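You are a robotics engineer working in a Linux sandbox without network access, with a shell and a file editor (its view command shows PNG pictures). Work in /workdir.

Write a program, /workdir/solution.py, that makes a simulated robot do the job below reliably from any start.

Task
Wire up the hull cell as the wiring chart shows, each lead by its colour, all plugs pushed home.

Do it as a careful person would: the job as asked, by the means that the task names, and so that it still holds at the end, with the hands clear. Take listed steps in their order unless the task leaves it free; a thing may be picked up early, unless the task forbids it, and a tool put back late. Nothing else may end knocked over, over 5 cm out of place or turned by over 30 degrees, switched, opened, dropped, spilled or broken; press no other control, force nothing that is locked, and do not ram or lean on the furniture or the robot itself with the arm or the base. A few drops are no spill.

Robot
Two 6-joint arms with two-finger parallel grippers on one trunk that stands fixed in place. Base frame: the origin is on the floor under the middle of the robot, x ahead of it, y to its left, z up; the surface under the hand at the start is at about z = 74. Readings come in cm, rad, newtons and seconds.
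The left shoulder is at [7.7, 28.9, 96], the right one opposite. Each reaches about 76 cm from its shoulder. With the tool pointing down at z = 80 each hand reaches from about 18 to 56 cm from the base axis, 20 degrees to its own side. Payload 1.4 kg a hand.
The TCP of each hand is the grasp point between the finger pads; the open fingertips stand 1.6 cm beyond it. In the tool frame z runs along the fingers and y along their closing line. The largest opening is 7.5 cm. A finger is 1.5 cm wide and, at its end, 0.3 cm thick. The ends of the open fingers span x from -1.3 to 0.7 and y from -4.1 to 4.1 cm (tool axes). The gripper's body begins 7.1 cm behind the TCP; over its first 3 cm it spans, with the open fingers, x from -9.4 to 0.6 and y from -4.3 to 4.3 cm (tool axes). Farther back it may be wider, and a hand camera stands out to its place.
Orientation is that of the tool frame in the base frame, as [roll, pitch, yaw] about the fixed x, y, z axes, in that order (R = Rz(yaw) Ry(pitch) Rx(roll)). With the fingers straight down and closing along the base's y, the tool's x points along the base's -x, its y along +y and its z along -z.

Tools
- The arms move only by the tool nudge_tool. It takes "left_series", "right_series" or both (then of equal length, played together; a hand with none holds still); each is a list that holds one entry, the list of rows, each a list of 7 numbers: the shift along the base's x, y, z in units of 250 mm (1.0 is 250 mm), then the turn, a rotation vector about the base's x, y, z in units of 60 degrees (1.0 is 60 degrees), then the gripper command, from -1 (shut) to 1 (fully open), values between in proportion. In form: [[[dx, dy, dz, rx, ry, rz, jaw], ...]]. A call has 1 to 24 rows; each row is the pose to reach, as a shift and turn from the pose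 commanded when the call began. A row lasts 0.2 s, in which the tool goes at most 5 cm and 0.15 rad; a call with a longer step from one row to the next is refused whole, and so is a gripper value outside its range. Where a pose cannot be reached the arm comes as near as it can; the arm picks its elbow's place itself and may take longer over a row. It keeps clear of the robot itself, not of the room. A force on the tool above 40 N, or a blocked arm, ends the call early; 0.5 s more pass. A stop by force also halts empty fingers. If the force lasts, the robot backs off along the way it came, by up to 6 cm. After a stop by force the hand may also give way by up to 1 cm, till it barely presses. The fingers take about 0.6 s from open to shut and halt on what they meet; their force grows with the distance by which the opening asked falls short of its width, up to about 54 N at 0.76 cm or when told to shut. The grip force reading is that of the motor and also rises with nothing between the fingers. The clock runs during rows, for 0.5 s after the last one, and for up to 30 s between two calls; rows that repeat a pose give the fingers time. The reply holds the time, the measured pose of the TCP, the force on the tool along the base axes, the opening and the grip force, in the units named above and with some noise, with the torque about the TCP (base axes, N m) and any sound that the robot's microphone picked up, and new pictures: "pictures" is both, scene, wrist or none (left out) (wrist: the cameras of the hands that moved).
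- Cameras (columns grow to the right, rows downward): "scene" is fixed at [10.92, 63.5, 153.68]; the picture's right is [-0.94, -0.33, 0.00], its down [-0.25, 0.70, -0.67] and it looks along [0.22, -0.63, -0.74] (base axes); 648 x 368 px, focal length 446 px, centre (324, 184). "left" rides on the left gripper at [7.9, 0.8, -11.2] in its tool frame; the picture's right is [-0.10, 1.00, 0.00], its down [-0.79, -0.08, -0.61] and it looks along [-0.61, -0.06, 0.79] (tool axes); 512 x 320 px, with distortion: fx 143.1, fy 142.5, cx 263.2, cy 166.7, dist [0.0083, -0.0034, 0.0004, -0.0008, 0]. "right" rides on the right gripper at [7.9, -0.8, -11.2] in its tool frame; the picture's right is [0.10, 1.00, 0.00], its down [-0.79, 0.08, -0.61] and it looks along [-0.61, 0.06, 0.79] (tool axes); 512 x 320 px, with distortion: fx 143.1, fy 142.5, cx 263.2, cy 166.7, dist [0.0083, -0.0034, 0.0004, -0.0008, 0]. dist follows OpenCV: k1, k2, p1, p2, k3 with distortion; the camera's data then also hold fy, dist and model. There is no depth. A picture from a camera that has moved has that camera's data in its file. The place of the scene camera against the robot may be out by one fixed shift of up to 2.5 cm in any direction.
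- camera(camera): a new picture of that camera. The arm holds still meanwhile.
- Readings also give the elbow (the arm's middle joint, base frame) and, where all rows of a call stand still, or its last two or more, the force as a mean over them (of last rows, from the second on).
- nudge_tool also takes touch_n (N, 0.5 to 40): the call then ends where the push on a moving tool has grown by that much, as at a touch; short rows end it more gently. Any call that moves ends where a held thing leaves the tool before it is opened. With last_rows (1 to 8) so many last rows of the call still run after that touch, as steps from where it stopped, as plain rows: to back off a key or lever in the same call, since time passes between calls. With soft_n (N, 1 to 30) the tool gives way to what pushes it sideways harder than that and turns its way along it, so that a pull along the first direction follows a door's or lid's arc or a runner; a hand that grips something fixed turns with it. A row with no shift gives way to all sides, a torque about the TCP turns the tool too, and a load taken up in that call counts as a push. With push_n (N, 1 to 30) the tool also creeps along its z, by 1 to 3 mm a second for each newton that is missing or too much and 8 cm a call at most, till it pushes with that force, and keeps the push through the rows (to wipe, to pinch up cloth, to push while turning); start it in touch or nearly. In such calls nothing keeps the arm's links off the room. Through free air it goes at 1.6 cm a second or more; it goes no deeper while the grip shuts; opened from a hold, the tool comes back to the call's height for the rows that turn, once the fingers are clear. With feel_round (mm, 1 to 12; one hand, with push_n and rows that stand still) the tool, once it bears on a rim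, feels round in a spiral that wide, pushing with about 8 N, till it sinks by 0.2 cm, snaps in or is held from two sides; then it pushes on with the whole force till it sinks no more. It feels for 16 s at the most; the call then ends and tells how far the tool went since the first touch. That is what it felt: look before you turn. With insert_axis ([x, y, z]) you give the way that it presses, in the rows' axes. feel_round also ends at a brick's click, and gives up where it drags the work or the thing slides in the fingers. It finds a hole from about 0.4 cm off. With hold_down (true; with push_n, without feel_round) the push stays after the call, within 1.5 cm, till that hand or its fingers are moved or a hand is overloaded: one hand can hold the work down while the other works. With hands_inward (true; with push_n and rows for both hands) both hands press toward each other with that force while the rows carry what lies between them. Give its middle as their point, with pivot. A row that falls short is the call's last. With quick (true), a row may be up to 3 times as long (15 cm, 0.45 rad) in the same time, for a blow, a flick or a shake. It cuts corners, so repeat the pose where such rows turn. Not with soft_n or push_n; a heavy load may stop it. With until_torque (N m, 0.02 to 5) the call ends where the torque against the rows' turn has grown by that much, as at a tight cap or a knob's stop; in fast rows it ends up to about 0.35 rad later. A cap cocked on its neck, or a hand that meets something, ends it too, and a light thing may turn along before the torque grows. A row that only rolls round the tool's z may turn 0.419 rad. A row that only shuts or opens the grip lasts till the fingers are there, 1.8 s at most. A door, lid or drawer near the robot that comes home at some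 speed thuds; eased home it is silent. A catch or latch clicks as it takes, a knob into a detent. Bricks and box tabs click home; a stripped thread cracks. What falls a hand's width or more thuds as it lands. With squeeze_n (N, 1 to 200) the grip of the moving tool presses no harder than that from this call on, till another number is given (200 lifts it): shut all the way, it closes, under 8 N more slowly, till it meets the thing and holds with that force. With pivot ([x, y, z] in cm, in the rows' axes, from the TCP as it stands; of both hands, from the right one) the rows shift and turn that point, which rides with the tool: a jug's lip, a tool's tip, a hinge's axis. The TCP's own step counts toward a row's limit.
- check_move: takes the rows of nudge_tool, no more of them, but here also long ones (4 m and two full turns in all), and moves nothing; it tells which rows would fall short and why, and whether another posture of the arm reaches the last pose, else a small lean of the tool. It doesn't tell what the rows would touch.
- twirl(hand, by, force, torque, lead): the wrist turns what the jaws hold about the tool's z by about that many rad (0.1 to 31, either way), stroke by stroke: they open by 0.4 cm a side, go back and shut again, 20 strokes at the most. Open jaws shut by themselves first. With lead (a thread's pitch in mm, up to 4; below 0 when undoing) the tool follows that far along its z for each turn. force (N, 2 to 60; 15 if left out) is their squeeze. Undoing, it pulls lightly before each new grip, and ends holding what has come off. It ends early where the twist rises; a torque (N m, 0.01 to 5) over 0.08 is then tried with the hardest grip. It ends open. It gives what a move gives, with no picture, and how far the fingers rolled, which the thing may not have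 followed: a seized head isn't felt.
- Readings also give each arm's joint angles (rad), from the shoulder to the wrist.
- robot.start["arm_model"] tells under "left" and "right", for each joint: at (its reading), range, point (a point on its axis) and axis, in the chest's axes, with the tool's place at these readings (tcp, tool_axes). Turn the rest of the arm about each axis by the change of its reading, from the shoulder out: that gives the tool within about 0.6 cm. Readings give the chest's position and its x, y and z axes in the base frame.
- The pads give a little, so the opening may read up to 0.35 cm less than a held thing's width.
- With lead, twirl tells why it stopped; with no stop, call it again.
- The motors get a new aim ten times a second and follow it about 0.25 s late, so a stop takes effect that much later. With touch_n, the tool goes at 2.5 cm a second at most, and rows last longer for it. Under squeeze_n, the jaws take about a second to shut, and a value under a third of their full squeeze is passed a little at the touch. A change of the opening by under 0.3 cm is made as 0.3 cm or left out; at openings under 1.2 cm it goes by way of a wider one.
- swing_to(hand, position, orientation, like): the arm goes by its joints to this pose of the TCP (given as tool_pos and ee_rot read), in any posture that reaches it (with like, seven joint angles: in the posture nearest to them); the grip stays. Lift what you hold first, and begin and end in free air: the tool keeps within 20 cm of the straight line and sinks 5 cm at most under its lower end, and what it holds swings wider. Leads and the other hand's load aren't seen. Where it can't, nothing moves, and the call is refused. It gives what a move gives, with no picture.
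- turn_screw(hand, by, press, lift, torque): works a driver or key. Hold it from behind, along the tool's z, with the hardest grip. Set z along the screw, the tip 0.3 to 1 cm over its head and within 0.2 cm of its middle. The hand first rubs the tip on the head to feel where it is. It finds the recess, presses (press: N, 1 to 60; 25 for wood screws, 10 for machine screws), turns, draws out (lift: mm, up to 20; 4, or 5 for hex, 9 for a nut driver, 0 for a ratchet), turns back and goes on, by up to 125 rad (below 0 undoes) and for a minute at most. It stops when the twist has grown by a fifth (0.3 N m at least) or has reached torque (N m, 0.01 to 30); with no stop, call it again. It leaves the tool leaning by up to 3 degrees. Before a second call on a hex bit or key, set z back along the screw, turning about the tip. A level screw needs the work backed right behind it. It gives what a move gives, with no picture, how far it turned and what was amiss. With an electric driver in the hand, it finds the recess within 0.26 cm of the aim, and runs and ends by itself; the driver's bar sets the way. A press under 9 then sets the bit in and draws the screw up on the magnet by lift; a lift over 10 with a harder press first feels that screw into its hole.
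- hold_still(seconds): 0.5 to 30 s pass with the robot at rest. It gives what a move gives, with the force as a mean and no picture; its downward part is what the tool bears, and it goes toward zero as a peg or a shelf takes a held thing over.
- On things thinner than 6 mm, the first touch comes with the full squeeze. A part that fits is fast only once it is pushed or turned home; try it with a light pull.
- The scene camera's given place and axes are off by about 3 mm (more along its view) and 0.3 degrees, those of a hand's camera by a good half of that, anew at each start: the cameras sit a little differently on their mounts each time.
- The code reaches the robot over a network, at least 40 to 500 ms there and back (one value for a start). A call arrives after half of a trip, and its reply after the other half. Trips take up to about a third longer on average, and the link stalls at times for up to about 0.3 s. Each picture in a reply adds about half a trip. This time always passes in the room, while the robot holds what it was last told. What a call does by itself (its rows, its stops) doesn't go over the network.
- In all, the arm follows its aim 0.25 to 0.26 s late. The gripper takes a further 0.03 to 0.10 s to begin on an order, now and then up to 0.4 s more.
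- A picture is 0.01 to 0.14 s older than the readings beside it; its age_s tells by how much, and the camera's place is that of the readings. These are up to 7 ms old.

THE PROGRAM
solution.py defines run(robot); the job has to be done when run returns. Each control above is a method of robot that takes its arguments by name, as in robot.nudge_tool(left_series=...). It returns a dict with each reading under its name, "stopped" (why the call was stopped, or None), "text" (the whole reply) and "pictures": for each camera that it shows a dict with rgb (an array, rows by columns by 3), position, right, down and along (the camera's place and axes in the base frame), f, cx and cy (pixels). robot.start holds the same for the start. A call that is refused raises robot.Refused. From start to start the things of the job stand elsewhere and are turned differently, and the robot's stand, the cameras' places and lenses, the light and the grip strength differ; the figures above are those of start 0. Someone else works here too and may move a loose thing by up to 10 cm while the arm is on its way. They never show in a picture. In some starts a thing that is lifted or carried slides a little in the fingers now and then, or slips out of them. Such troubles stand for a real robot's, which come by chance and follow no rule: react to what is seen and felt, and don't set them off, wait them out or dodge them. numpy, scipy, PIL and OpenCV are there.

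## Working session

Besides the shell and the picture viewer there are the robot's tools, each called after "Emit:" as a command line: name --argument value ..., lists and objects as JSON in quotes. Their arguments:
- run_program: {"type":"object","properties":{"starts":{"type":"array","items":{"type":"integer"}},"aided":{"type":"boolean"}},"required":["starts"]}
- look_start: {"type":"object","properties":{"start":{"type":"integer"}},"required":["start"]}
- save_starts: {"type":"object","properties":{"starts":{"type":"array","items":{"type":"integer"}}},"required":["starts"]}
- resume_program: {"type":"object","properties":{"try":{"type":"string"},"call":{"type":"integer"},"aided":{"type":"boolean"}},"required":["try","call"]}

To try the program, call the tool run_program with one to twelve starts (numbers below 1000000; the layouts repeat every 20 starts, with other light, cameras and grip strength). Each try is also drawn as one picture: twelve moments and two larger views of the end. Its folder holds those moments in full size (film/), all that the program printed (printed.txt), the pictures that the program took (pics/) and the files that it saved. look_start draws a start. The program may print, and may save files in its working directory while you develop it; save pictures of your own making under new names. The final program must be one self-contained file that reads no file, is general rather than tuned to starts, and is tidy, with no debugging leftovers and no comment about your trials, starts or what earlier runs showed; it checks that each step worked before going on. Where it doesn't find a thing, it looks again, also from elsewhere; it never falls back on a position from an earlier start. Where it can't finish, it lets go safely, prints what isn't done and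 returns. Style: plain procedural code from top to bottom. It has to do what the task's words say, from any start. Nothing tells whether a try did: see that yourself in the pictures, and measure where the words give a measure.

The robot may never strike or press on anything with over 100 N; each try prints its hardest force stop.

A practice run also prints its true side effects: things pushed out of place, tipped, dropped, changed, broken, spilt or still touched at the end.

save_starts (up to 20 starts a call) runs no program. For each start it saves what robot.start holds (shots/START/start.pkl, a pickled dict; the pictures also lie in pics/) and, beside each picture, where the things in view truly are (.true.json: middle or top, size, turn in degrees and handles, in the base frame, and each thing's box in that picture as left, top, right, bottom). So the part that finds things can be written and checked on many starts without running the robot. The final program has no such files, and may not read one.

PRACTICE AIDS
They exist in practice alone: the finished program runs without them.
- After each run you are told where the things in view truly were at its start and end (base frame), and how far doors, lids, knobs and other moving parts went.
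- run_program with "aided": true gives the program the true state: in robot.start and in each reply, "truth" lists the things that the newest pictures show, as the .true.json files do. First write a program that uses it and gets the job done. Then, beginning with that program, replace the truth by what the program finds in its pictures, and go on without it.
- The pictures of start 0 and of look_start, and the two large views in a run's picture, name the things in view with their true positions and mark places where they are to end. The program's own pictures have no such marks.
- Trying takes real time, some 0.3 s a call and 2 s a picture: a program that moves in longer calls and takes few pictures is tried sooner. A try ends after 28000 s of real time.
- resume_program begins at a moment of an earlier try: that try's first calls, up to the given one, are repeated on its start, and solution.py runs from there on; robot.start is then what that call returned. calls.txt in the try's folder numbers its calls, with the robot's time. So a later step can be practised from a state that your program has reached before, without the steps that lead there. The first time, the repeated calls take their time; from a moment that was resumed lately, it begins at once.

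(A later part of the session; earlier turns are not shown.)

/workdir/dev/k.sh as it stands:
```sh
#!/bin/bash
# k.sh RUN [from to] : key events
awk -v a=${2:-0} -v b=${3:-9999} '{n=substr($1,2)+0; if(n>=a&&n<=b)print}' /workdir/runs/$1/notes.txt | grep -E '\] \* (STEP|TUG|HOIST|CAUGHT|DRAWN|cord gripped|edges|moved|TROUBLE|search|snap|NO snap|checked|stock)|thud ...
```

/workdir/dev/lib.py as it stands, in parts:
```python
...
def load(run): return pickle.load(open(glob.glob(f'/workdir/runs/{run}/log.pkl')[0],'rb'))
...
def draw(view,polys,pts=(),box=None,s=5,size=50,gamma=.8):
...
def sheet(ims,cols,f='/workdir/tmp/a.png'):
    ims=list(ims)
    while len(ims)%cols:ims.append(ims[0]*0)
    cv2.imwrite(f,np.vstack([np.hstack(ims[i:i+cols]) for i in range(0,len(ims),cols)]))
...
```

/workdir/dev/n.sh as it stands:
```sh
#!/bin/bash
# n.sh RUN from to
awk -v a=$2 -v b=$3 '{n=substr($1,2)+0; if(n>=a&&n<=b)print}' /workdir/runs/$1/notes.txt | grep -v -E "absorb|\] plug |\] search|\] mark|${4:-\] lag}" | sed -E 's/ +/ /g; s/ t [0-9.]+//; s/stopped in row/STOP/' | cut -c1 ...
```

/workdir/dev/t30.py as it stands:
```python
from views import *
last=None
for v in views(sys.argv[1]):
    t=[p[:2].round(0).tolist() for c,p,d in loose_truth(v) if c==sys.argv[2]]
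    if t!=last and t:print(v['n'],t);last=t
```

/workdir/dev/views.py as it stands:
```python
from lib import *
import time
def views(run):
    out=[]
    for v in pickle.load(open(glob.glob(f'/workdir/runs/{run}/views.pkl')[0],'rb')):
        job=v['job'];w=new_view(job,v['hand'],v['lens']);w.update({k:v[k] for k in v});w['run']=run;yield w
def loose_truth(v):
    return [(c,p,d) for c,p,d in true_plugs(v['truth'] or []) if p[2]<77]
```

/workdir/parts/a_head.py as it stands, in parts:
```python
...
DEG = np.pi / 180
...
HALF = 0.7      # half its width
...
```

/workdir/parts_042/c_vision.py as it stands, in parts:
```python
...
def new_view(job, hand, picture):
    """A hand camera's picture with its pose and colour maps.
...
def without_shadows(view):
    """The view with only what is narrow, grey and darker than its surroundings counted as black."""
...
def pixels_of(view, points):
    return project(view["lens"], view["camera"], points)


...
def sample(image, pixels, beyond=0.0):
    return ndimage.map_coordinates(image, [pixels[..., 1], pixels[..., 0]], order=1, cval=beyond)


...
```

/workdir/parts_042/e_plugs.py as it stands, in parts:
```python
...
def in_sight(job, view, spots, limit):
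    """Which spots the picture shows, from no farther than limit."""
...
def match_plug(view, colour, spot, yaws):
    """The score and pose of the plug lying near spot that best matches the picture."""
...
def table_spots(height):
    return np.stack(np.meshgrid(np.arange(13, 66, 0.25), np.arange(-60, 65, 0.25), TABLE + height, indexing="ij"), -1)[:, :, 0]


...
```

View /workdir/runs/043_start28/film.png

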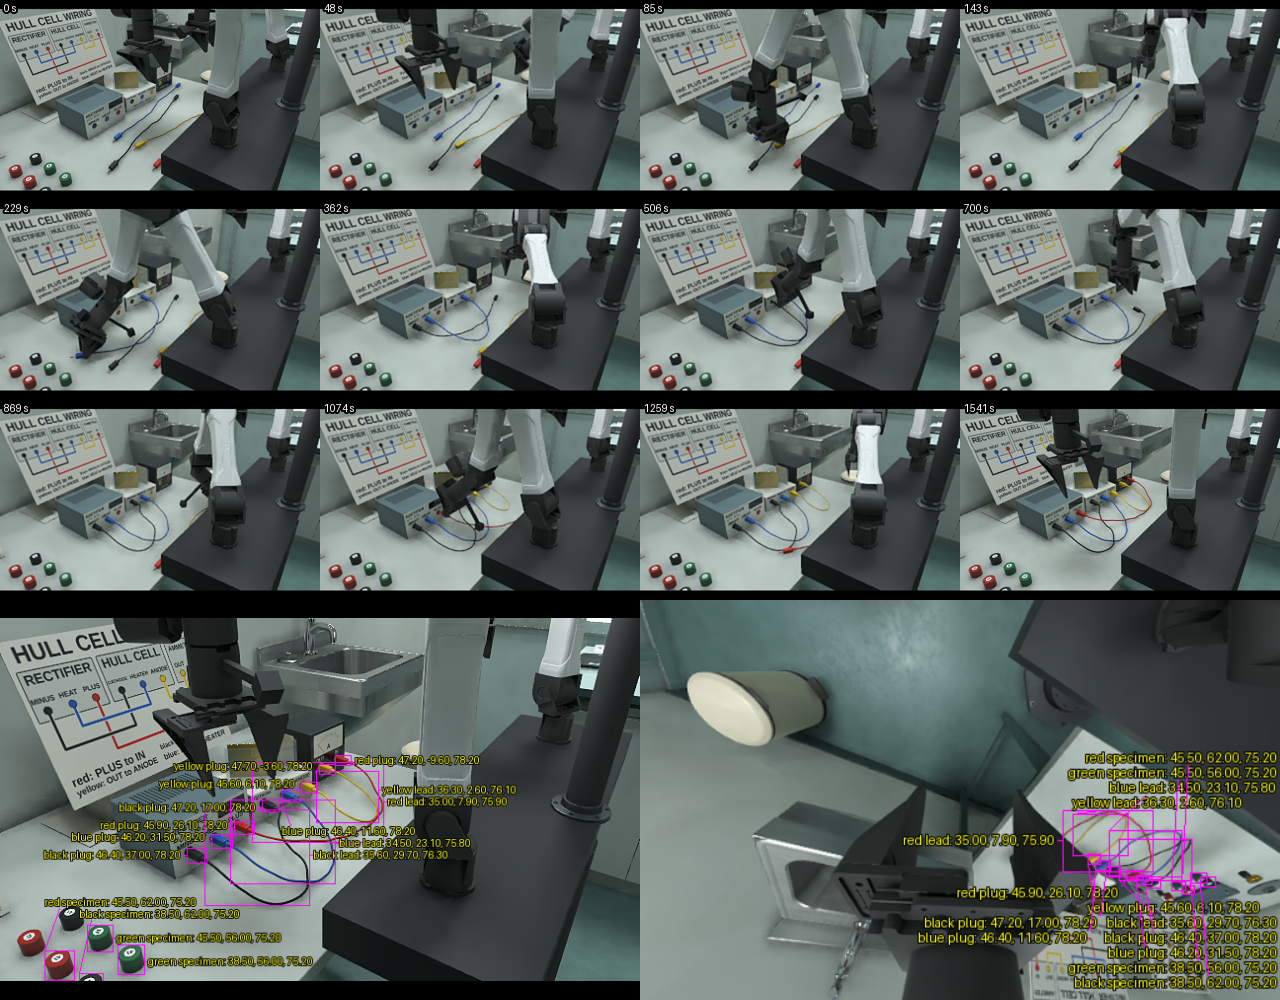

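```bash
cd /workdir; dev/n.sh 043_start28 169 184 "lag|settle" 150; echo; dev/n.sh 043_start28 205 280 "lag|settle|\]  *l [0-9]" 150
```

```text
[169] * STEP black [38.47 -1.34] -72 left CATHODE skew/tilt/lean [0, 46, 0] clutter 0.00 cost 0.00 share 0.98 r 25
[170] l 14 [38.39, -2.91, 83.8] F [9.2, -8.2, -0.2] gap 2.95 0.00 
[171] * search ['black'] True
[172] l 7 [33.99, -0.62, 84.84] F [-2.2, 3.4, 0.2] gap 7.50 0.10 
[174] * search ['black'] True
[175] l 13 [33.58, -8.89, 84.9] F [4.3, -6.0, 0.8] gap 7.50 0.00 
[177] * search ['black'] True
[178] l 16 [34.49, -8.49, 84.79] F [1.6, -1.9, 0.2] gap 7.50 0.10 
[180] * search ['black'] True
[181] l 13 [34.22, 7.27, 84.9] F [3.8, -3.4, -0.9] gap 7.50 0.20 
[183] l 9 [33.95, 7.36, 84.97] F [4.4, -3.3, -0.2] gap 7.50 0.10 
[184] * TUG black [ 42.82 -10.89 74.7 ] 53 ('right', array([38.75, -1.75]), np.float64(3.3333333333333326))

[205] * STEP black [27.06 12.78] -44 left CATHODE skew/tilt/lean [-25, 46, 0] clutter 0.00 cost 1.00 share 0.67 r 20
[208] close (np.float64(0.8641975308641975), array([-0. , 0.3 , 0.27]), array([27.24, 13. , 75.13]))
[211] * gently 1.36 11.40
[212] * gripped [0.2 0.06 0.29] 1.30 51.40
[217] * held [ 0.19 -0.01 -0.03 -0.19] [-0.02 -0. -0.4 ] [-0.24 -0.5 0.02]
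[217] * sighted 0 -0.50 3 [0.51 0.59 0.49]
[221] * held [ 0.19 -0.01 0.04 -0.15 -0.11] [-0.02 -0. 0.29] [-0.14 -0.65 0.05]
[221] * lined up False 6
[226] rub [0. 0.] [-0.01 0.33] [-2.36 0.06 -0.29] [-1.97 0.05 -0.39]
[228] rub [0. 0.05] [-0.05 0.53] [-2.41 0.09 0.29] [-2.3 0.06 0.18]
[230] rub [-0.05 0. ] [-0.13 0.36] [-2.43 -0.04 0.06] [-2.35 -0.08 -0.07]
[232] rub [0.2 0. ] [0.01 0.32] [-2.44 0.03 0.14] [-2.33 0.11 0.05]
[234] rub [-0.2 -0.1] [-0.12 0.17] [-2.41 -0.17 -0.17] [-2.29 -0.22 -0.33]
[236] rub [ 0.2 -0.05] [0.1 0.24] [-2.41 0.15 -0. ] [-2.3 0.26 -0.27]
[238] rub [-0.25 0.1 ] [-0.14 0.3 ] [-2.4 -0.24 0.17] [-2.28 -0.22 -0.04]
[240] rub [ 0.3 -0.15] [0.19 0.11] [-2.42 0.3 -0.41] [-2.27 0.44 -0.6 ]
[242] rub [0.35 0. ] [0.21 0.36] [-2.37 0.44 0.1 ] [-2.26 0.5 -0.11]
[244] rub [-0.3 -0.05] [-0.23 0.27] [-2.33 -0.33 0.07] [-2.23 -0.42 -0.06]
[246] rub [ 0.25 -0.15] [0.12 0.14] [-2.38 0.33 -0.28] [-2.25 0.45 -0.44]
[248] rub [ 0. -0.15] [-0.08 0.21] [-2.32 0.04 -0.06] [-2.23 0.03 -0.19]
[248] * NO snap False
[249] * slid 0.05
[250] * pull (0, 0) (-6, 0, 1.5) -2.08
[254] * held [ 0.07 -0.03 -0.05 -0.2 ] [-0.01 -0. -0.36] [ 0.03 -0.03 0. ]
[254] * sighted 0 -0.50 3 [0.52 0.6 1.16]
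[257] * held [ 0.12 -0.06 -0.15 -0.05] [0.01 0. 0.72] [ 0.01 0.01 -0.05]
[257] * sighted 7 7 3 [0.52 0.59 0.65]
[262] * held [ 0.14 0.01 0.01 -0.22] [ 0.01 0. -0. ] [-0.1 -0. 0. ]
[262] * lined up False 5
[266] rub [0. 0.] [-0.03 0.55] [-2.19 0.03 0.42] [-2.09 0.01 0.21]
[268] rub [0. 0.] [-0.05 0.3 ] [-2.18 0.01 0.03] [-2.03 -0.05 -0.07]
[270] rub [-0.1 -0.15] [-0.12 0.19] [-2.06 -0.07 -0.06] [-1.9 -0.19 -0.23]
[272] rub [ 0.2 -0.1] [0.05 0.16] [-2.03 0.01 -0.07] [-1.69 0.08 -0.2 ]
[272] * entered 3 [-2.03 0.01 -0.07] [-1.69 0.08 -0.2 ]
[273] * push (0, 0) 17 0.78 
[274] * push (0, 0) 21 1.15 
[275] * push (0, 0) 24 1.53 
[277] * push (2.5, 0) 24 2.54 
[277] * NO snap True
[278] * slid 2.44
[279] * pull (0, 0) (-6, 0, 1.5) 0.56
[280] * pull (2.5, 0) (-6, 0, 1.5) -0.68
[280] * TROUBLE the plug won't go in
```

```bash
cd /workdir; dev/n.sh 043_start28 462 550 "lag|settle|\]  *l [0-9]" 150; cat dev/t22.py | head -30
```

```text
[462] * STEP red [21.19 36.95] 99 left PLUS skew/tilt/lean [0, 46, 15] clutter 0.04 cost 1.82 share 0.94 r 20
[465] close (np.float64(0.8260869565217391), array([0.05, 0. , 0.37]), array([21.18, 37. , 74.97]))
[468] * gently 1.33 8.70
[469] * gripped [-0.04 -0.08 -0.19] 1.27 50.90
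[475] * held [0.54 0.57 0.55 0.19 0.17] [-0.04 0.01 0.29] [-0.7 6.84 -0.37]
[475] * sighted 0 -0.50 3 [0.55 0.59 0.53]
[479] * held [0.89 0.48 0.61 0.46 0.31] [-0.03 0.01 0.03] [ 0.11 -0.81 -0.07]
[479] * lined up True 6
[483] rub [0. 0.] [0.05 0.04] [-1.09 -0.05 -0.07] [-0.7 -0.02 -0.01]
[485] rub [0.1 0.1] [0.15 0.15] [-1.17 0.01 -0.02] [-0.73 0.12 -0.03]
[487] rub [0.05 0.2 ] [0.17 0.28] [-1.3 0.08 0.18] [-0.94 0.05 0. ]
[489] rub [-0.2 0.15] [0. 0.26] [-1.27 -0.14 0.43] [-1.16 -0.22 0.54]
[491] rub [ 0.25 -0.1 ] [ 0.24 -0.05] [-1.33 -0.22 0.32] [-1.15 -0.11 0.5 ]
[493] rub [ 0.25 -0.1 ] [ 0.52 -0.31] [-1.29 -0.21 0.26] [-1.15 -0.11 0.42]
[495] rub [ 0.25 -0.1 ] [ 0.6 -0.52] [-1.27 -0.2 0.08] [-1.12 -0.09 0.31]
[497] rub [ 0.25 -0.1 ] [ 0.6 -0.6] [-1.25 -0.2 0.03] [-1.11 -0.11 0.24]
[499] rub [ 0.25 -0.1 ] [ 0.6 -0.6] [-1.28 -0.21 0.03] [-1.13 -0.11 0.22]
[501] rub [ 0.25 -0.1 ] [ 0.6 -0.6] [-1.27 -0.19 0.01] [-1.13 -0.07 0.2 ]
[503] rub [ 0.25 -0.1 ] [ 0.6 -0.6] [-1.27 -0.18 -0. ] [-1.13 -0.1 0.18]
[505] rub [ 0.25 -0.1 ] [ 0.6 -0.6] [-1.26 -0.19 -0.02] [-1.11 -0.09 0.17]
[505] * NO snap False
[506] * slid -0.10
[507] * pull (0, 0) (-6, 0, 1.5) -2.42
[511] * held [0.61 0.43 0.56 0.19 0.42] [-0.04 -0.01 -0.05] [-0.27 -0.6 -0.23]
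[511] * sighted 0 -0.50 3 [0.56 0.59 1.98]
[514] * held [0.72 0.48 0.68 0.29 0.41] [-0.03 -0. 0.21] [-0.12 -1.78 0.14]
[514] * sighted 7 7 2 [0.56 0.59 1.09]
[517] * held [0.82 0.52 0.58 0.34 0.36] [-0.02 -0.01 -0.06] [ 0.36 -1.55 -0.26]
[517] * sighted -7 7 3 [0.56 0.59 0.8 ]
[522] * held [0.76 0.49 0.57 0.39 0.32] [-0.01 0. -0.01] [ 0.26 -0.78 -0.17]
[522] * lined up True 8
[526] rub [0. 0.] [0.06 0.03] [-1.13 -0.1 -0.1 ] [-0.79 -0.02 -0.01]
[528] rub [0.05 0.1 ] [0.14 0.15] [-1.17 0. -0.03] [-0.77 0.1 -0.01]
[530] rub [0.05 0.2 ] [0.17 0.29] [-1.3 0.02 0.03] [-0.81 0.17 0.02]
[532] rub [-0.1 0.25] [0.1 0.42] [-1.38 0.04 0.47] [-1.25 -0.02 0.56]
[534] rub [0.25 0.05] [0.23 0.17] [-1.42 -0.07 0.4 ] [-1.24 0.09 0.53]
[536] rub [ 0.25 -0.05] [ 0.42 -0.1 ] [-1.38 -0.02 0.35] [-1.24 0.08 0.51]
[538] rub [ 0.25 -0.05] [ 0.58 -0.34] [-1.37 -0.01 0.29] [-1.22 0.08 0.49]
[540] rub [ 0.25 -0.1 ] [ 0.6 -0.57] [-1.38 -0.02 0.17] [-1.24 0.07 0.43]
[542] rub [ 0.25 -0.1 ] [ 0.6 -0.6] [-1.39 -0. 0.17] [-1.22 0.09 0.41]
[544] rub [ 0.25 -0.15] [ 0.6 -0.6] [-1.37 0. 0.13] [-1.21 0.09 0.4 ]
[546] rub [ 0.25 -0.15] [ 0.6 -0.6] [-1.37 0. 0.12] [-1.19 0.12 0.35]
[548] rub [ 0.2 -0.2] [ 0.6 -0.6] [-1.38 -0. 0.1 ] [-1.21 0.14 0.34]
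[548] * NO snap False
[549] * slid -0.00
[550] * pull (0, 0) (-6, 0, 1.5) -2.35
[550] * TROUBLE the plug won't go in
from lib import *
# t22.py RUN n1 n2 ... : whole views
V={v['n']:v for v in pickle.load(open(glob.glob(f'/workdir/runs/{sys.argv[1]}*/views.pkl')[0],'rb'))}
ims=[]
for n in map(int,sys.argv[2:]):
    v=V[min(V,key=lambda k:abs(k-n))]
    ims.append(label(np.ascontiguousarray(cv2.resize((255*(v['lens']['rgb'][::-1,::-1,::-1]/255.)**.75).astype(np.uint8),None,fx=1.4,fy=1.4,interpolation=cv2.INTER_CUBIC)),str(v['n'])))
sheet(ims,2)
print(list(V))
```

```bash
cd /workdir/dev; python t22.py 043_start28 169 171 208 217 221 257 >/dev/null; cp ../tmp/a.png ../tmp/b.png; python t22.py 043_start28 465 475 479 522 >/dev/null; python t30.py 043_start28 black | tr '\n' ' ' | cut -c1-900
```

```text
3 [[32.0, 45.0], [39.0, -2.0]] 149 [[39.0, -2.0]] 153 [[43.0, 37.0], [39.0, -2.0]] 164 [[39.0, -1.0]] 201 [[28.0, 12.0]] 221 [[45.0, 17.0]] 289 [[31.0, 6.0]] 307 [[33.0, 2.0]] 323 [[33.0, 8.0]] 339 [[31.0, 6.0]] 358 [[33.0, 2.0]] 376 [[45.0, 17.0]] 
```

View /workdir/tmp/b.png

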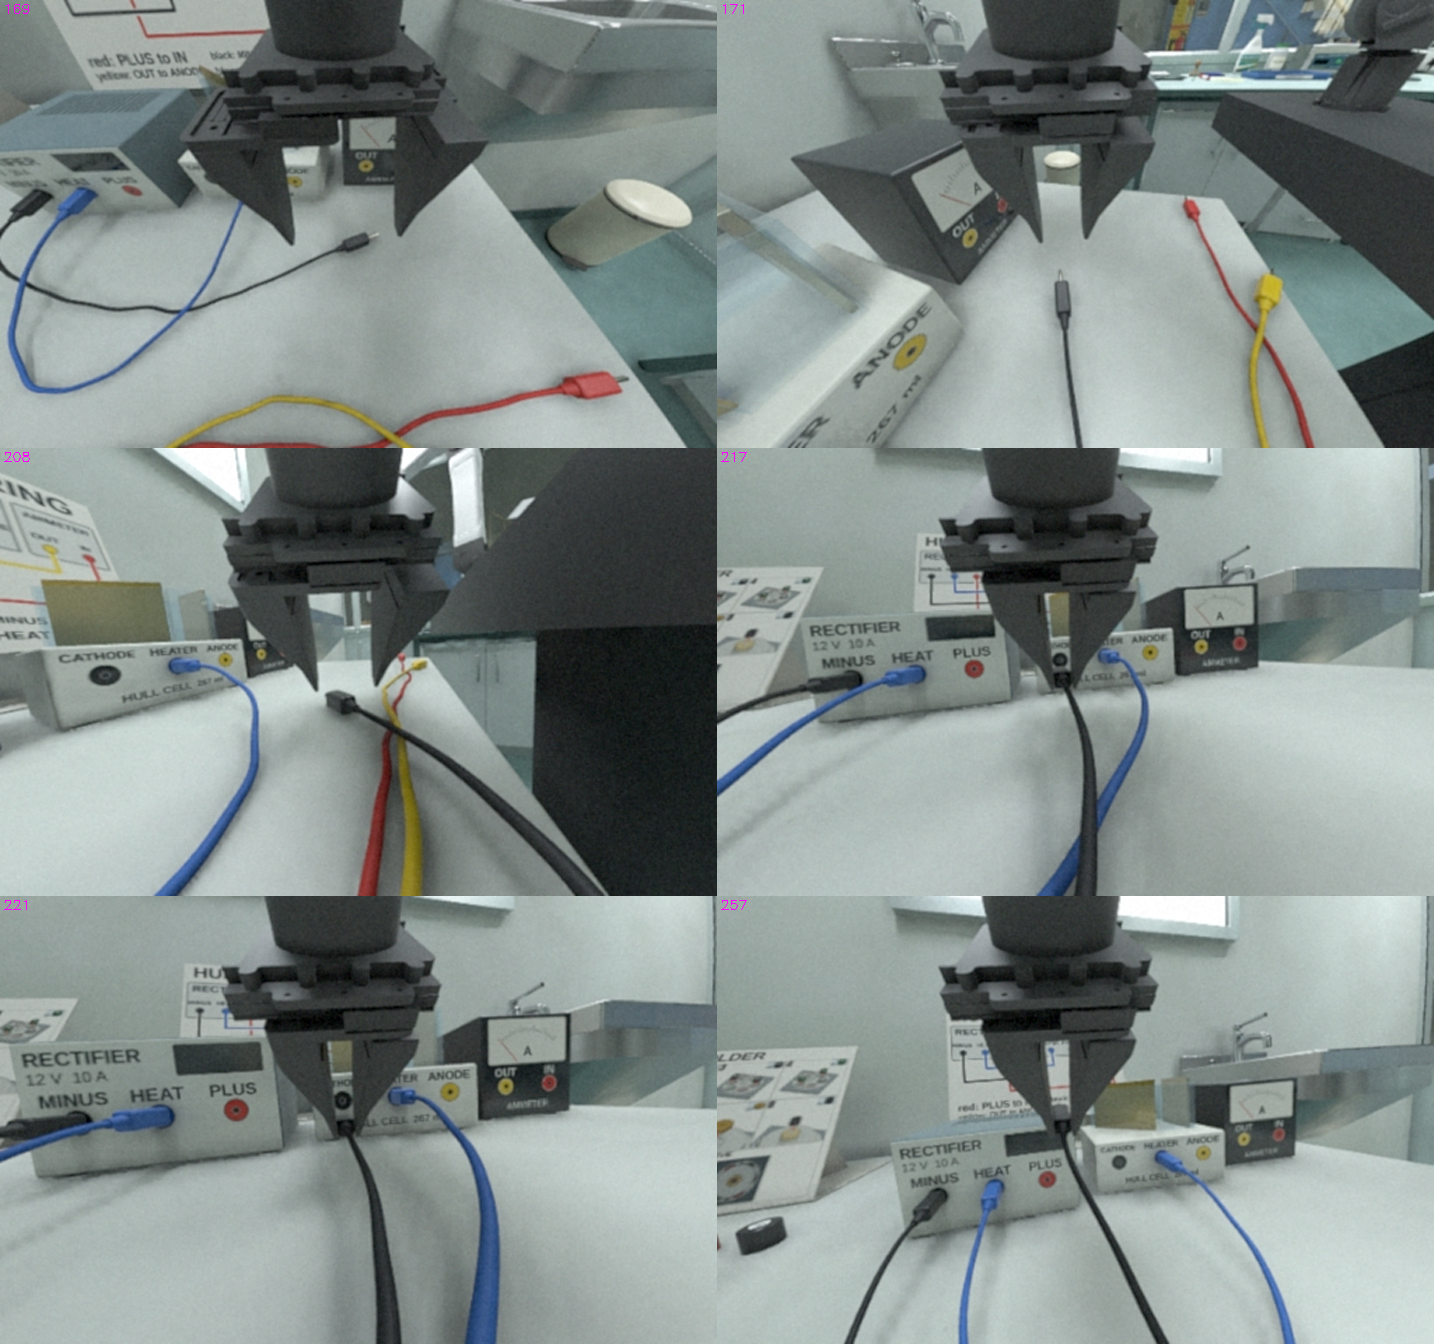

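View /workdir/tmp/a.png

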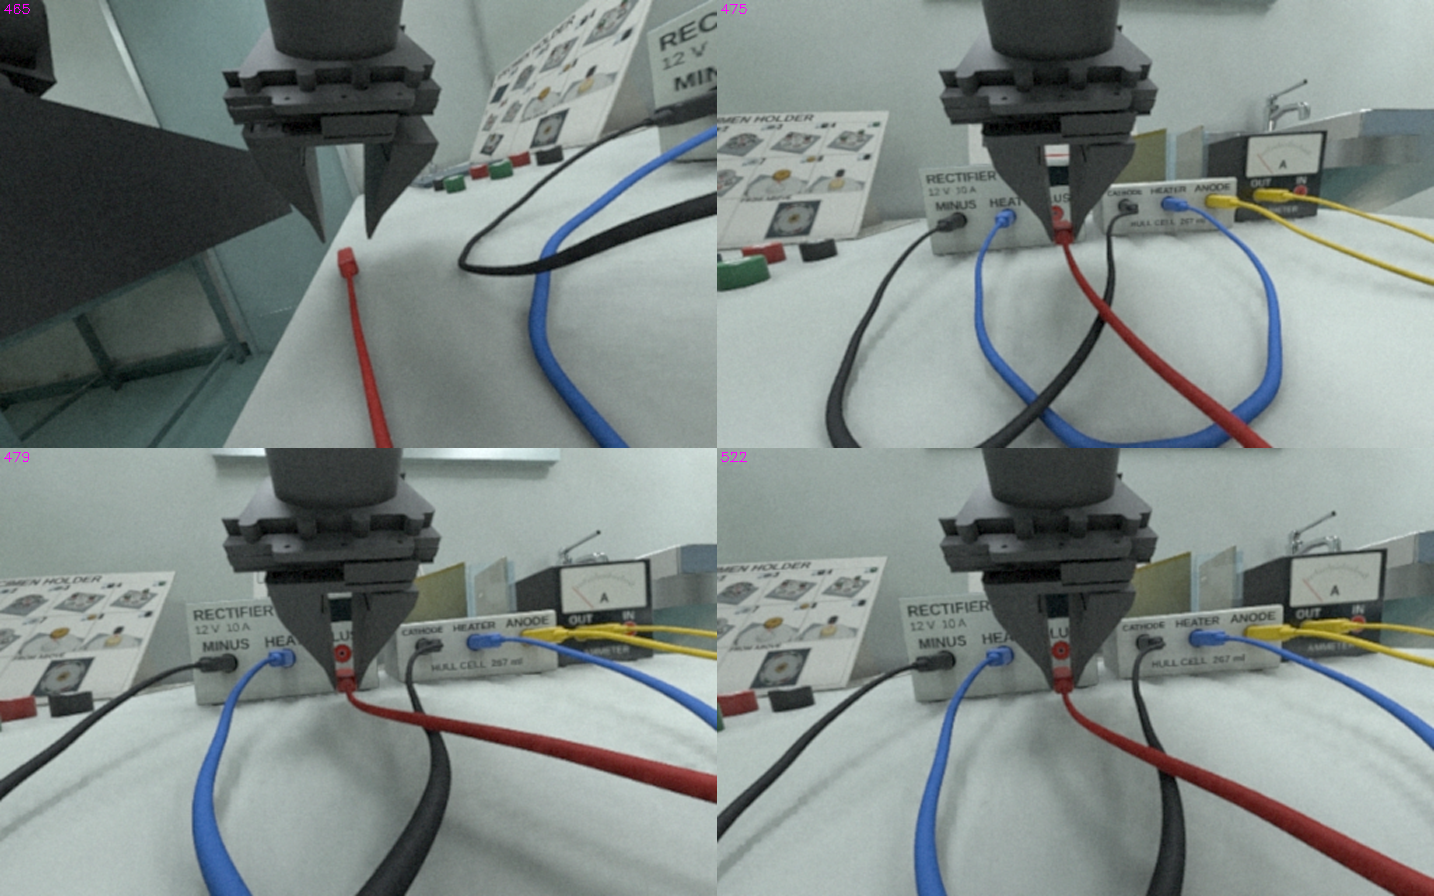

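```bash
cd /workdir; grep -E "^\[(171|173|176|179|182)\]" runs/043_start28/notes.txt | grep "plug black" | cut -c1-140; for s in 32 27 43 42; do echo "== $s"; dev/k.sh 043_start$s | awk '/search/{c++; next} {if(c>1)print "   ("c" searches)"; c=0; print}' | grep -v -E "r (2[3-9]|3[0-9])$|edges|checked" | cut -c1-100; done
```

```text
[171] plug black [17.5   0.25 74.7 ] 0.52 None None None None None
[182] plug black [38.75 -2.   74.7 ] 1.25 0.98 1.00 [38.49 -1.4  74.73] -71.85 27.97
[182] plug black [53.  22.  74.7] 0.60 None None None None None
== 32
[47] stock ['blue', 'black', 'yellow', 'red'] 5 [('yellow', [29.0, 15.0]), ('red', [24.0, 29.0]), ('
[50] STEP blue [ 45.15 -14.71] -103 left HEATER [12, 46, 15] clutter 0.01 cost 1.79 share 0.97 r 19
[63] moved hull cell 0.70 [ 0.03 0.05 -0.01]
[80] snap True
[87] STEP blue [46.68 33.58] 85 left HEAT [-12, 46, 0] cost 0.23 share 0.94 r 20
[116] snap True
[121] STEP yellow [29.13 14.34] 95 left shift [0, 0, 0] back cost 2.50 share 0.94 r 21
[137] STEP black [41.76 21.01] 50 left shift [0, 0, 0] back cost 2.50 share 0.95 r 21
[146] TROUBLE stopped in row 5 (left hand): the held thing left the tool; the commanded pose is now 
[153] STEP black [41.69 22.83] 52 left MINUS [25, 46, 0] clutter 0.19 cost 2.71 share 0.97 r 21
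[177] snap True
[188] STEP black [ 37.47 -19.37] -88 left CATHODE [0, 46, 0] cost 0.00 share 0.93 r 20
[216] snap True
[226] STEP yellow [26.34 22.75] 95 right shift [0, 40, 0] high clutter 0.30 cost 6.55 share 0.93 r 2
[242] STEP yellow [ 31.45 -17.05] -81 right OUT [25, 46, 0] clutter 0.08 cost 4.15 share 0.98 r 20
[246] STEP yellow [ 30.29 -10.69] -72 right OUT [25, 46, -15] cost 2.50 share 0.95 r 19
[259] moved ammeter 0.70 [ 0.01 -0.05 0.04]
[276] snap True
[287] STEP yellow [28.32 10.57] 110 right ANODE [-12, 46, 0] clutter 0.20 cost 1.99 share 0.94 r 21
[308] snap True
[317] STEP red [ 20.71 -27.38] -92 left PLUS [-25, 46, 0] cost 3.54 share 0.95 r 20
[343] snap True
   (2 searches)
[352] STEP red [22.22 43.52] 79 left shift [0, 0, 0] clutter 0.01 cost 2.57 share 0.96 r 21
[358] TROUBLE the fingers didn't shut on the plug alone
[362] STEP red [22.14 43. ] 78 left shift [0, 0, 0] high cost 5.05 share 0.95 r 22
[364] STEP red [22.1 43.27] 79 left shift [0, 0, 0] high clutter 0.01 cost 4.10 share 0.94 r 22
[384] TROUBLE this hand can't take the plug well
[384] STEP red [23.87 31.07] 69 left shift [0, 0, 0] high clutter 0.26 cost 6.36 share 0.94 r 18
[388] TROUBLE this hand can't take the plug well
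[388] STEP red [24.25 30.36] 68 right IN [12, 46, 15] clutter 0.02 cost 2.89 share 0.97 r 22
[393] STEP red [23.67 31.01] 69 right IN [12, 46, 15] clutter 0.03 cost 2.98 share 0.97 r 18
[409] moved ammeter 0.70 [-0.26 0.04 -0.02]
[421] moved ammeter 0.70 [-0.47 -0.19 0. ]
[445] snap True
== 27
[45] stock ['blue', 'black', 'yellow', 'red'] 4 [('blue', [50.0, 30.0]), ('red', [36.0, 35.0]), ('bl
[47] STEP yellow [36.91 14.56] 80 left shift [0, 0, 0] clutter 0.02 cost 2.60 share 0.95 r 21
[63] TUG black [50.58 20.09 74.71] 9 ('left', array([49., 13.]), np.float64(3.171575270419348))
[73] cord gripped 0.29 [27.56 9.29] [34.5 10.97]
[83] STEP blue [ 44.36 -12.75] -31 left HEATER [-12, 46, 0] clutter 0.27 cost 2.65 share 0.88 r 15
[107] snap True
[115] STEP blue [36.22 23.46] 43 left shift [0, 0, 0] high clutter 0.30 cost 4.55 share 0.95 r 21
[131] STEP blue [36.77 29.96] 50 left shift [0, 0, 0] high clutter 0.30 cost 5.55 share 0.91 r 20
[147] STEP blue [30.59 29.99] 80 left HEAT [-12, 46, 0] clutter 0.63 cost 5.86 share 0.89 r 20
[170] snap True
[177] STEP black [ 40.98 -25.41] -64 left CATHODE [0, 46, 0] cost 0.00 share 0.95 r 18
[203] snap True
   (8 searches)
[232] STEP black [33.16 24.21] 101 left shift [0, 0, 0] high clutter 0.25 cost 4.28 share 0.94 r 21
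[248] STEP black [30.32 30.21] 93 left MINUS [-12, 46, 0] cost 0.23 share 0.98 r 21
[280] snap True
[283] STEP yellow [25.92 21.04] 92 right ANODE [0, 46, 0] cost 0.00 share 1.02 r 22
[288] STEP yellow [25.72 21.58] 92 right shift [0, 40, 0] high clutter 0.30 cost 6.55 share 0.96 r 2
[304] STEP yellow [ 33.43 -16.5 ] -71 right OUT [12, 46, 0] cost 2.63 share 0.96 r 22
[307] STEP yellow [ 32.37 -12. ] -79 right OUT [25, 46, -15] clutter 0.03 cost 2.81 share 0.94 r 19
[332] snap True
[343] STEP yellow [28.59 14.19] 111 right ANODE [12, 46, 0] clutter 0.15 cost 1.58 share 0.95 r 21
[368] snap True
[375] STEP red [35.6 34.6] 79 left PLUS [12, 46, 0] clutter 0.12 cost 1.33 share 0.95 r 21
[398] snap True
[404] STEP red [ 28.57 -24.27] -72 right IN [12, 46, 0] cost 0.23 share 0.96 r 21
[406] STEP red [ 28.65 -24.56] -72 right IN [12, 46, 0] cost 0.23 share 0.95 r 21
[428] snap True
== 43
[47] CAUGHT black [49.56 38.73 74.69] -3.33
[47] stock ['black', 'blue', 'yellow', 'red'] 5 [('black', [51.0, 46.0]), ('red', [30.0, 38.0]), ('b
[49] STEP black [44.23 -0.79] -97 left shift [0, 0, 15] cost 4.00 share 0.98 r 21
[66] STEP black [34.93 2.63] -119 left CATHODE [0, 46, 0] clutter 0.02 cost 0.16 share 0.96 r 21
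[88] snap True
[98] STEP black [50.41 45.61] 82 left shift [0, 0, 0] cost 3.50 share 0.97 r 21
[108] DRAWN [38.57 41.98 92.84] 21.60 [10.8, 0.4, -10.0]
[118] STEP blue [41.88 30.56] 89 left shift [-20, -30, 0] back cost 3.91 share 0.96 r 22
[136] STEP black [38.77 48.64] 83 left MINUS [0, 46, 0] cost 0.00 share 0.96 r 21
[142] TROUBLE the fingers didn't shut on the plug alone
[148] STEP black [38.88 48.53] 86 left MINUS [-25, 46, 0] cost 2.00 share 0.86 r 21
[163] moved rectifier 6 [-0.76 -2.16 0.12]
[177] snap True
[182] TUG yellow [33.77 24.24 74.73] 11 ('left', array([33.25, 17.75]), np.float64(6.58552690912482)
[188] cord gripped 0.22 [27.44 15.21] [31.76 20.45]
[197] STEP yellow [27.44 22.32] 94 left shift [0, 0, 0] cost 2.50 share 0.98 r 21
[213] STEP blue [33.25 26.97] 73 left HEAT [0, 46, 0] clutter 0.24 cost 2.16 share 0.93 r 20
[235] snap True
[246] STEP blue [ 39.51 -12.87] -65 left HEATER [0, 46, 0] cost 0.00 share 0.92 r 19
[268] snap True
[279] TROUBLE this hand can't take the plug well
[279] STEP yellow [22.56 35.84] 119 left ANODE [-25, 46, 15] clutter 0.01 cost 4.41 share 0.94 r 22
[283] STEP yellow [23.11 33.99] 118 left ANODE [-25, 46, 15] cost 2.50 share 0.92 r 20
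[295] moved hull cell 0.70 [-0.04 -0.01 0. ]
[321] snap True
[329] STEP yellow [35.67 -6.3 ] -42 left OUT [0, 46, 0] cost 0.00 share 0.94 r 20
[341] moved ammeter 0.70 [-0.19 0.04 0.03]
[359] snap True
[365] STEP red [ 27.38 -16.9 ] -90 left IN [0, 46, 0] cost 0.00 share 0.97 r 20
[400] snap True
[405] STEP red [28.85 30.62] 78 left PLUS [0, 46, 0] clutter 0.01 cost 0.11 share 0.95 r 22
[407] STEP red [28.78 30.66] 78 left shift [0, 0, 0] high clutter 0.21 cost 4.09 share 0.95 r 21
[423] STEP red [24.36 30.49] 80 left PLUS [0, 46, 15] cost 1.50 share 0.96 r 21
[445] snap True
[450] look_from there is no clear way
== 42
[50] stock ['blue', 'black', 'yellow', 'red'] 6 [('black', [32.0, -16.0]), ('blue', [33.0, -32.0]), 
[52] STEP blue [ 33.32 -32.37] -88 right HEATER [0, 46, 0] cost 0.00 share 0.91 r 20
[77] snap True
[87] STEP blue [35.33 31.05] 67 left HEAT [0, 46, 0] clutter 0.01 cost 0.07 share 0.93 r 21
[99] moved rectifier 0.70 [-0.12 -0.05 0. ]
[112] snap True
[117] STEP yellow [26.51 18.97] 80 left shift [0, 0, 0] cost 2.50 share 0.97 r 21
[137] STEP black [27.93 31.14] 95 right MINUS [0, 46, 0] cost 0.56 share 0.95 r 18
[164] snap True
[174] STEP black [ 33.02 -20.17] -70 left CATHODE [0, 46, 0] cost 0.00 share 0.99 r 19
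[201] snap True
[204] STEP yellow [24.05 24.63] 82 right ANODE [0, 46, 0] clutter 0.01 cost 0.09 share 1.05 r 14
[210] STEP yellow [24.12 24.75] 82 right shift [0, 40, 0] high clutter 0.30 cost 6.55 share 0.95 r 1
[226] STEP yellow [ 21.69 -14.36] -90 left OUT [0, 46, 0] cost 3.44 share 0.97 r 22
[232] STEP yellow [21.95 -8.4 ] -94 left OUT [0, 46, 0] cost 1.05 share 0.95 r 18
[265] snap True
[274] STEP yellow [22.44 12.69] 101 right shift [-20, 0, 0] high clutter 0.18 cost 6.60 share 0.98 r
[291] STEP yellow [20.9 -4.92] 70 right ANODE [25, 46, 15] cost 2.50 share 0.96 r 21
[297] TROUBLE the fingers didn't shut on the plug alone
[301] STEP yellow [21.01 -4.2 ] 70 right ANODE [25, 46, 15] cost 5.50 share 0.96 r 22
[303] STEP yellow [20.87 -4.12] 71 right ANODE [25, 46, 15] cost 5.51 share 0.96 r 20
[329] snap True
[337] TROUBLE this hand can't take the plug well
[337] STEP red [22.9 32.43] 82 left shift [0, 0, 0] high clutter 0.18 HOIST cost 4.94 share 0.93 r 1
[341] STEP red [23.02 32.02] 82 left PLUS [0, 46, 15] HOIST cost 1.50 share 0.97 r 22
[349] HOIST [ 30. -26.5 74. ] [ 31.17 -29.26 131. ]
[371] snap True
[379] STEP red [ 30.34 -28.4 ] -44 right IN [-12, 46, 0] cost 0.23 share 0.98 r 20
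[404] snap True
```

```bash
cd /workdir; grep -h -B1 "TROUBLE the fingers didn" runs/043_*/notes.txt | grep gripped | cut -c1-70; grep -h "gently" runs/043_*/notes.txt | awk '{print $4}' | sort -n | tr '\n' ' '; echo; dev/n.sh 043_start32 137 150 "lag|settle" 130; cat parts/c_vision.py | sed -n 1,75p; cat dev/lib.py | head -40
```

```text
[570] * gripped [-0.34  0.09 -0.28] 1.54 11.80
[629] * gripped [-0.14 -0.02 -0.21] 1.65 7.20
[358] * gripped [-0.16 -0.14 -0.75] 2.00 6.20
[297] * gripped [-0.41 -0.15 -0.2 ] 1.54 11.30
[142] * gripped [-0.26 -0.   -0.03] 1.78 9.10
1.31 1.31 1.31 1.32 1.32 1.32 1.32 1.32 1.32 1.32 1.32 1.32 1.33 1.33 1.33 1.33 1.33 1.33 1.33 1.33 1.33 1.34 1.34 1.34 1.34 1.34 1.34 1.34 1.34 1.34 1.34 1.34 1.34 1.34 1.34 1.34 1.34 1.35 1.35 1.35 1.35 1.35 1.35 1.35 1.35 1.35 1.35 1.35 1.35 1.35 1.35 1.35 1.36 1.36 1.36 1.36 1.36 1.36 1.36 1.36 1.36 1.36 1.36 1.36 1.36 1.36 1.36 1.36 1.36 1.36 1.36 1.36 1.36 1.36 1.36 1.36 1.36 1.36 1.36 1.36 1.36 1.36 1.36 1.36 1.36 1.36 1.36 1.37 1.37 1.37 1.37 1.37 1.37 1.37 1.37 1.37 1.37 1.37 1.37 1.37 1.37 1.37 1.37 1.37 1.37 1.37 1.37 1.37 1.37 1.37 1.37 1.37 1.37 1.37 1.37 1.37 1.37 1.37 1.37 1.38 1.38 1.38 1.38 1.38 1.38 1.38 1.38 1.38 1.38 1.38 1.38 1.38 1.38 1.38 1.39 1.50 1.54 1.54 1.55 1.65 1.78 2.00 
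[137] * STEP black [41.76 21.01] 50 left shift skew/tilt/lean [0, 0, 0] back clutter 0.00 cost 2.50 share 0.95 r 21
[138] l 3 [42.41, 21.54, 80.0] F [0.3, -0.6, 1.6] gap 2.89 0.10 
[139] l 3 [42.5, 21.24, 77.24] F [0.2, -0.5, 1.5] gap 2.89 0.10 
[140] close (np.float64(0.9418604651162791), array([-0.01, 0.02, -0.07]), array([41.74, 21.02, 74.62]))
[141] l 15 [42.21, 21.4, 76.95] F [-2.3, 1.0, 0.5] gap 2.89 0.50 
[142] l 19 [42.68, 21.14, 75.49] F [-1.9, 0.0, 4.3] gap 2.90 0.30 
[143] l 3 [42.8, 21.14, 75.49] F [-2.3, 1.3, 4.1] gap 1.36 11.80 
[143] * gently 1.36 11.80
[144] l 3 [42.81, 21.13, 75.49] F [-2.0, 1.5, 3.4] gap 1.30 59.90 
[144] * gripped [-0.53 0.19 -0.56] 1.30 59.90
[145] l 4 [42.46, 21.19, 80.2] F [-0.8, -0.4, -2.7] gap 1.30 60.30 
[146] l 9 [39.99, 24.4, 83.46] F [-0.6, -0.6, -1.1] gap 0.00 45.70 STOP 5 (left hand): the held thing left the tool; the commanded
[146] * TROUBLE STOP 5 (left hand): the held thing left the tool; the commanded pose is now the measured one
[147] l 3 [39.99, 24.37, 83.46] F [-0.7, -0.6, 0.0] gap 3.20 0.00 
[148] l 13 [39.98, 24.45, 83.29] F [1.9, 0.3, -0.9] gap 3.20 0.10 
[148] * AIM left [ 0.31 -6.99 2.05 -0.15 -1.9 -1.74]
[148] * search ['black'] True
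[149] l 9 [39.89, 24.3, 84.34] F [-4.6, 0.7, 0.2] gap 7.47 0.20 
[150] * STEP black [41.68 22.79] 53 left MINUS skew/tilt/lean [0, 46, 0] clutter 0.00 cost 0.00 share 0.99 r 24

# ---------------------------------------------------------------- pictures

def new_view(job, hand, picture):
    """A hand camera's picture with its pose and colour maps.

    "tone" is near 1 on a lead's colour whatever the shade; "level" mixes linearly and serves for edges.
    """
    rgb = picture["rgb"].astype(np.float32)
    grey = rgb.mean(2)
    low, high = np.percentile(grey, (55, 95))
    red, green, blue = np.moveaxis(rgb / np.median(rgb[(grey >= low) & (grey <= high)], axis=0), 2, 0)
    top = np.maximum(np.maximum(red, green), blue)
    level = {"red": red - np.maximum(green, blue), "yellow": np.minimum(red, green) - blue,
             "blue": blue - 0.75 * red - 0.25 * green, "black": 1 - (red + green + blue) / 3}
    tone = {colour: np.clip((level[colour] / (top + 0.08) - floor) / 0.25, 0, 1)
            for colour, floor in (("red", 0.22), ("yellow", 0.2), ("blue", 0.2))}
    tone["black"] = np.clip((0.66 - top) / 0.24, 0, 1) * (1 - np.max(list(tone.values()), axis=0))
    arm, tool = job["arms"][hand], tool_pose(job, hand)
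    return {"hand": hand, "lens": picture, "tone": tone, "level": level, "bright": top, "gap": arm["gap"],
            "green": (green - red) / (top + 0.08), "tool": tool, "camera": tool @ arm["mount"]}


def without_shadows(view):
    """The view with only what is narrow, grey and darker than its surroundings counted as black."""
    smooth = cv2.GaussianBlur(view["bright"], (0, 0), 1) + 1e-3
    ground, darkest = cv2.morphologyEx(smooth, cv2.MORPH_CLOSE, np.ones((31, 31))), cv2.erode(smooth, np.ones((11, 11)))
    narrow = np.clip((0.8 - view["bright"] / ground) / 0.2, 0, 1)
    narrow *= np.clip((0.55 - (view["bright"] - darkest) / (ground - darkest + 1e-3)) / 0.3, 0, 1)
    grey = np.clip((0.22 - cv2.GaussianBlur(view["green"], (0, 0), 1.5)) / 0.1, 0, 1)
    return dict(view, tone=dict(view["tone"], black=view["tone"]["black"] * narrow * grey))


def project(lens, camera, points):
    local = (points - camera[:3, 3]) @ camera[:3, :3]
    depth = np.maximum(local[..., 2], 1e-2)
    a, b = local[..., 0] / depth, local[..., 1] / depth
    k1, k2, p1, p2, k3 = lens["dist"]
    r2 = np.minimum(a * a + b * b, 6)
    scale = 1 + r2 * (k1 + r2 * (k2 + r2 * k3))
    return np.stack([lens["cx"] + lens["f"] * (a * scale + 2 * p1 * a * b + p2 * (r2 + 2 * a * a)),
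                     lens["cy"] + lens["fy"] * (b * scale + 2 * p2 * a * b + p1 * (r2 + 2 * b * b))], -1)


def pixels_of(view, points):
    return project(view["lens"], view["camera"], points)


def rays_of(view, pixels):
    """Base frame directions through pixels, scaled to unit depth."""
    lens = view["lens"]
    matrix = np.array([[lens["f"], 0, lens["cx"]], [0, lens["fy"], lens["cy"]], [0, 0, 1]])
    plain = cv2.undistortPoints(np.asarray(pixels, float)[:, None], matrix, np.asarray(lens["dist"], float))[:, 0]
    return np.c_[plain, np.ones(len(plain))] @ view["camera"][:3, :3].T


def sample(image, pixels, beyond=0.0):
    return ndimage.map_coordinates(image, [pixels[..., 1], pixels[..., 0]], order=1, cval=beyond)


def outline(pixels):
    return pixels[cv2.convexHull(pixels.astype(np.float32), returnPoints=False).ravel()]


def outlines(view, frame, parts):
    return [outline(pixels_of(view, carry(frame, part))) for part in parts]


def sides(polygon):
    """Each side's length and outward normal."""
    side = np.roll(polygon, -1, 0) - polygon
    length = np.hypot(*side.T) + 1e-9
    return length, np.c_[side[:, 1], -side[:, 0]] / length[:, None]


import glob,pickle,sys,types,numpy as np,cv2
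np.set_printoptions(precision=2,suppress=True,linewidth=200)
src=''.join(open(f).read() for f in sorted(glob.glob('/workdir/parts/[a-y]_*.py')))
def note(*a):pass
def say(*a):pass
exec(compile(src,'parts','exec'),globals())
def load(run): return pickle.load(open(glob.glob(f'/workdir/runs/{run}/log.pkl')[0],'rb'))
def job_of(start): return new_job(types.SimpleNamespace(start=start))
def shot(i): return pickle.load(open(f'/workdir/shots/{i}/start.pkl','rb'))
def draw(view,polys,pts=(),box=None,s=5,size=50,gamma=.8):
    P=np.vstack(polys) if len(polys) else None
    if box is None:c=P.mean(0).astype(int);box=(c[0]-size,c[1]-size*3//4,c[0]+size,c[1]+size*3//4)
    x0,y0,x1,y1=box
    a=cv2.copyMakeBorder(view['lens']['rgb'][...,::-1].copy(),200,200,200,200,0)[y0+200:y1+200,x0+200:x1+200]
    a=cv2.resize((255*(a/255.)**gamma).astype(np.uint8),None,fx=s,fy=s,interpolation=cv2.INTER_CUBIC)
    for p in polys:cv2.polylines(a,[np.round(((p-[x0,y0]+.5)*s-.5)*8).astype(np.int32)],True,(0,255,0),1,cv2.LINE_AA,3)
    for p in pts:cv2.circle(a,tuple(np.round((p-[x0,y0]+.5)*s-.5).astype(int).tolist()),1,(255,0,255),-1)
    return np.ascontiguousarray(a[::-1,::-1])
def label(a,t):cv2.putText(a,t,(3,13),0,.45,(255,0,255),1);return a
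def sheet(ims,cols,f='/workdir/tmp/a.png'):
    ims=list(ims)
    while len(ims)%cols:ims.append(ims[0]*0)
    cv2.imwrite(f,np.vstack([np.hstack(ims[i:i+cols]) for i in range(0,len(ims),cols)]))
from kin import things
FACE={'rectifier':8,'hull cell':6,'ammeter':5.5}
def true_device(t):
    a=np.radians(t['yaw']+90);return np.array([t['centre'][0]-FACE[t['name']]*np.cos(a),t['centre'][1]-FACE[t['name']]*np.sin(a),wrapped(a)])
def true_plugs(T):
    out=[]
    for t in T:
        if 'plug' in t['name']:
            c=t['name'].split()[0];ld=[l for l in T if l['name']==c+' lead']
            if not ld:continue
            e=min(np.array(ld[0]['corners']),key=lambda e:np.linalg.norm(e-t['centre']));d=np.array(t['centre'])-e;d/=np.linalg.norm(d)
            out.append((c,np.array(t['centre'])-.1*d,d))
    return out
```

```bash
cd /workdir; grep -n "passed its limit" runs/043_start32/notes.txt | cut -c1-100; n=$(grep "passed its limit" runs/043_start32/notes.txt | head -1 | sed -E 's/^\[([0-9]+)\].*/\1/'); dev/n.sh 043_start32 $((n-6)) $((n+6)) "lag" 130; cd dev; cat > t40.py <<'E'
from lib import *
# t40.py RUN colour x y n... : why a plug is (not) found
V={v['n']:v for v in pickle.load(open(f'/workdir/runs/{sys.argv[1]}/views.pkl','rb'))}
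c=sys.argv[2];xy=np.array(sys.argv[3:5],float);ims=[]
for n in map(int,sys.argv[5:]):
    v=V[min(V,key=lambda k:abs(k-n))];job=v['job']
    w=new_view(job,v['hand'],v['lens']);w.update({k:v[k] for k in v if k!='job'});w2=without_shadows(w)
    spots=table_spots(HALF);tone=sample(w2['tone'][c],pixels_of(w2,spots));heap=cv2.GaussianBlur(tone,(0,0),2.4);peak=heap-cv2.GaussianBlur(tone,(0,0),8)
    m=np.linalg.norm(spots[...,:2]-xy,axis=-1)<2
    sp=spots[m][peak[m].argmax()]
    px=pixels_of(w,sp).astype(int)
    print(v['n'],'heap',heap[m].max().round(2),'peak',peak[m].max().round(2),'sight',in_sight(job,w,sp[None],34),'bright',w['bright'][px[1]-1:px[1]+2,px[0]-1:px[0]+2].mean().round(2),match_plug(w2,c,sp,np.arange(0,360,15)*DEG)[0])
    box=(px[0]-40,px[1]-30,px[0]+40,px[1]+30)
    ims.append(draw(w,[],box=box,s=4))
    for t in (w['tone'][c],w2['tone'][c]): ims.append(draw(dict(lens=dict(rgb=(255*np.dstack([t]*3)).astype(np.uint8))),[],box=box,s=4))
sheet(ims,3)
E
python t40.py 043_start28 black 38.5 -1.4 169 171 173 176 179
```

```text
523:[216]     l 8 t 478.90 [47.73, 0.84, 79.39] F [0.3, -0.5, -0.6] gap 1.29 60.00 stopped in row 3 
[210] l 14 [46.14, 0.8, 79.17] F [-2.8, 1.2, -1.0] gap 1.29 59.60 
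[211] l 14 [46.13, 0.7, 79.32] F [-0.5, 0.4, -1.6] gap 1.29 59.80 
[212] l 10 [46.35, 0.94, 79.36] F [-12.2, 3.0, 2.1] gap 1.29 59.70 
[212] rub [0. 0.] [-0.08 0.12] [-1.27 0.09 -0.06] [-1.1 0.25 -0.05]
[213] l 14 [46.31, 0.59, 79.51] F [0.6, -0.3, -0.7] gap 1.29 59.40 
[214] l 10 [47.27, 0.92, 79.47] F [-5.0, -2.3, -2.3] gap 1.29 60.00 
[214] rub [-0.1 0.1] [-0.19 0.22] [-0.96 0.17 0.15] [-0.17 0.25 0.15]
[214] * entered 1 [-0.96 0.17 0.15] [-0.17 0.25 0.15]
[215] l 8 [47.5, 1.09, 79.38] F [-15.3, 0.1, 5.8] gap 1.29 60.30 
[215] * push (0, 0) 17 1.34 
[216] l 8 [47.73, 0.84, 79.39] F [0.3, -0.5, -0.6] gap 1.29 60.00 STOP 3 (left hand): the force on the tool passed its limit at 40
[216] * push (0, 0) 21 1.73 SNAP
[216] * snap True
[217] l 8 [47.71, 0.82, 79.4] F [1.5, -2.2, 0.7] gap 1.29 60.30 
[217] * slid 1.61
[218] l 3 [47.72, 0.78, 79.4] F [0.8, -1.5, 1.0] gap 2.99 0.00 
[219] l 4 [44.8, 0.73, 84.15] F [4.5, -2.9, -1.3] gap 2.99 0.00 
[219] * STEP yellow [26.63 21.52] 95 right ANODE skew/tilt/lean [0, 46, 0] clutter 0.04 cost 0.39 share 0.93 r 27
[220] l 13 [44.35, 0.86, 84.5] F [-0.8, 1.0, -0.1] gap 2.99 0.10 
[220] * AIM left [ 0.75 -6.81 -1.3 2.57 -7.44 -2.19]
[221] l 24 [27.8, 42.13, 99.8] F [-3.4, -3.4, -3.1] gap 2.99 0.00 
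[222] l 2 [27.01, 43.79, 100.61] F [-4.1, -3.8, -3.1] gap 2.99 0.00 
169 heap 0.86 peak 0.63 sight [ True] bright 0.33 1.2204481
171 heap 0.54 peak 0.41 sight [ True] bright 0.33 1.0255246
174 heap 0.79 peak 0.59 sight [ True] bright 0.36 1.2855383
177 heap 0.46 peak 0.35 sight [ True] bright 0.53 0.9271951
180 heap 0.91 peak 0.57 sight [False] bright 0.37 1.223176
```

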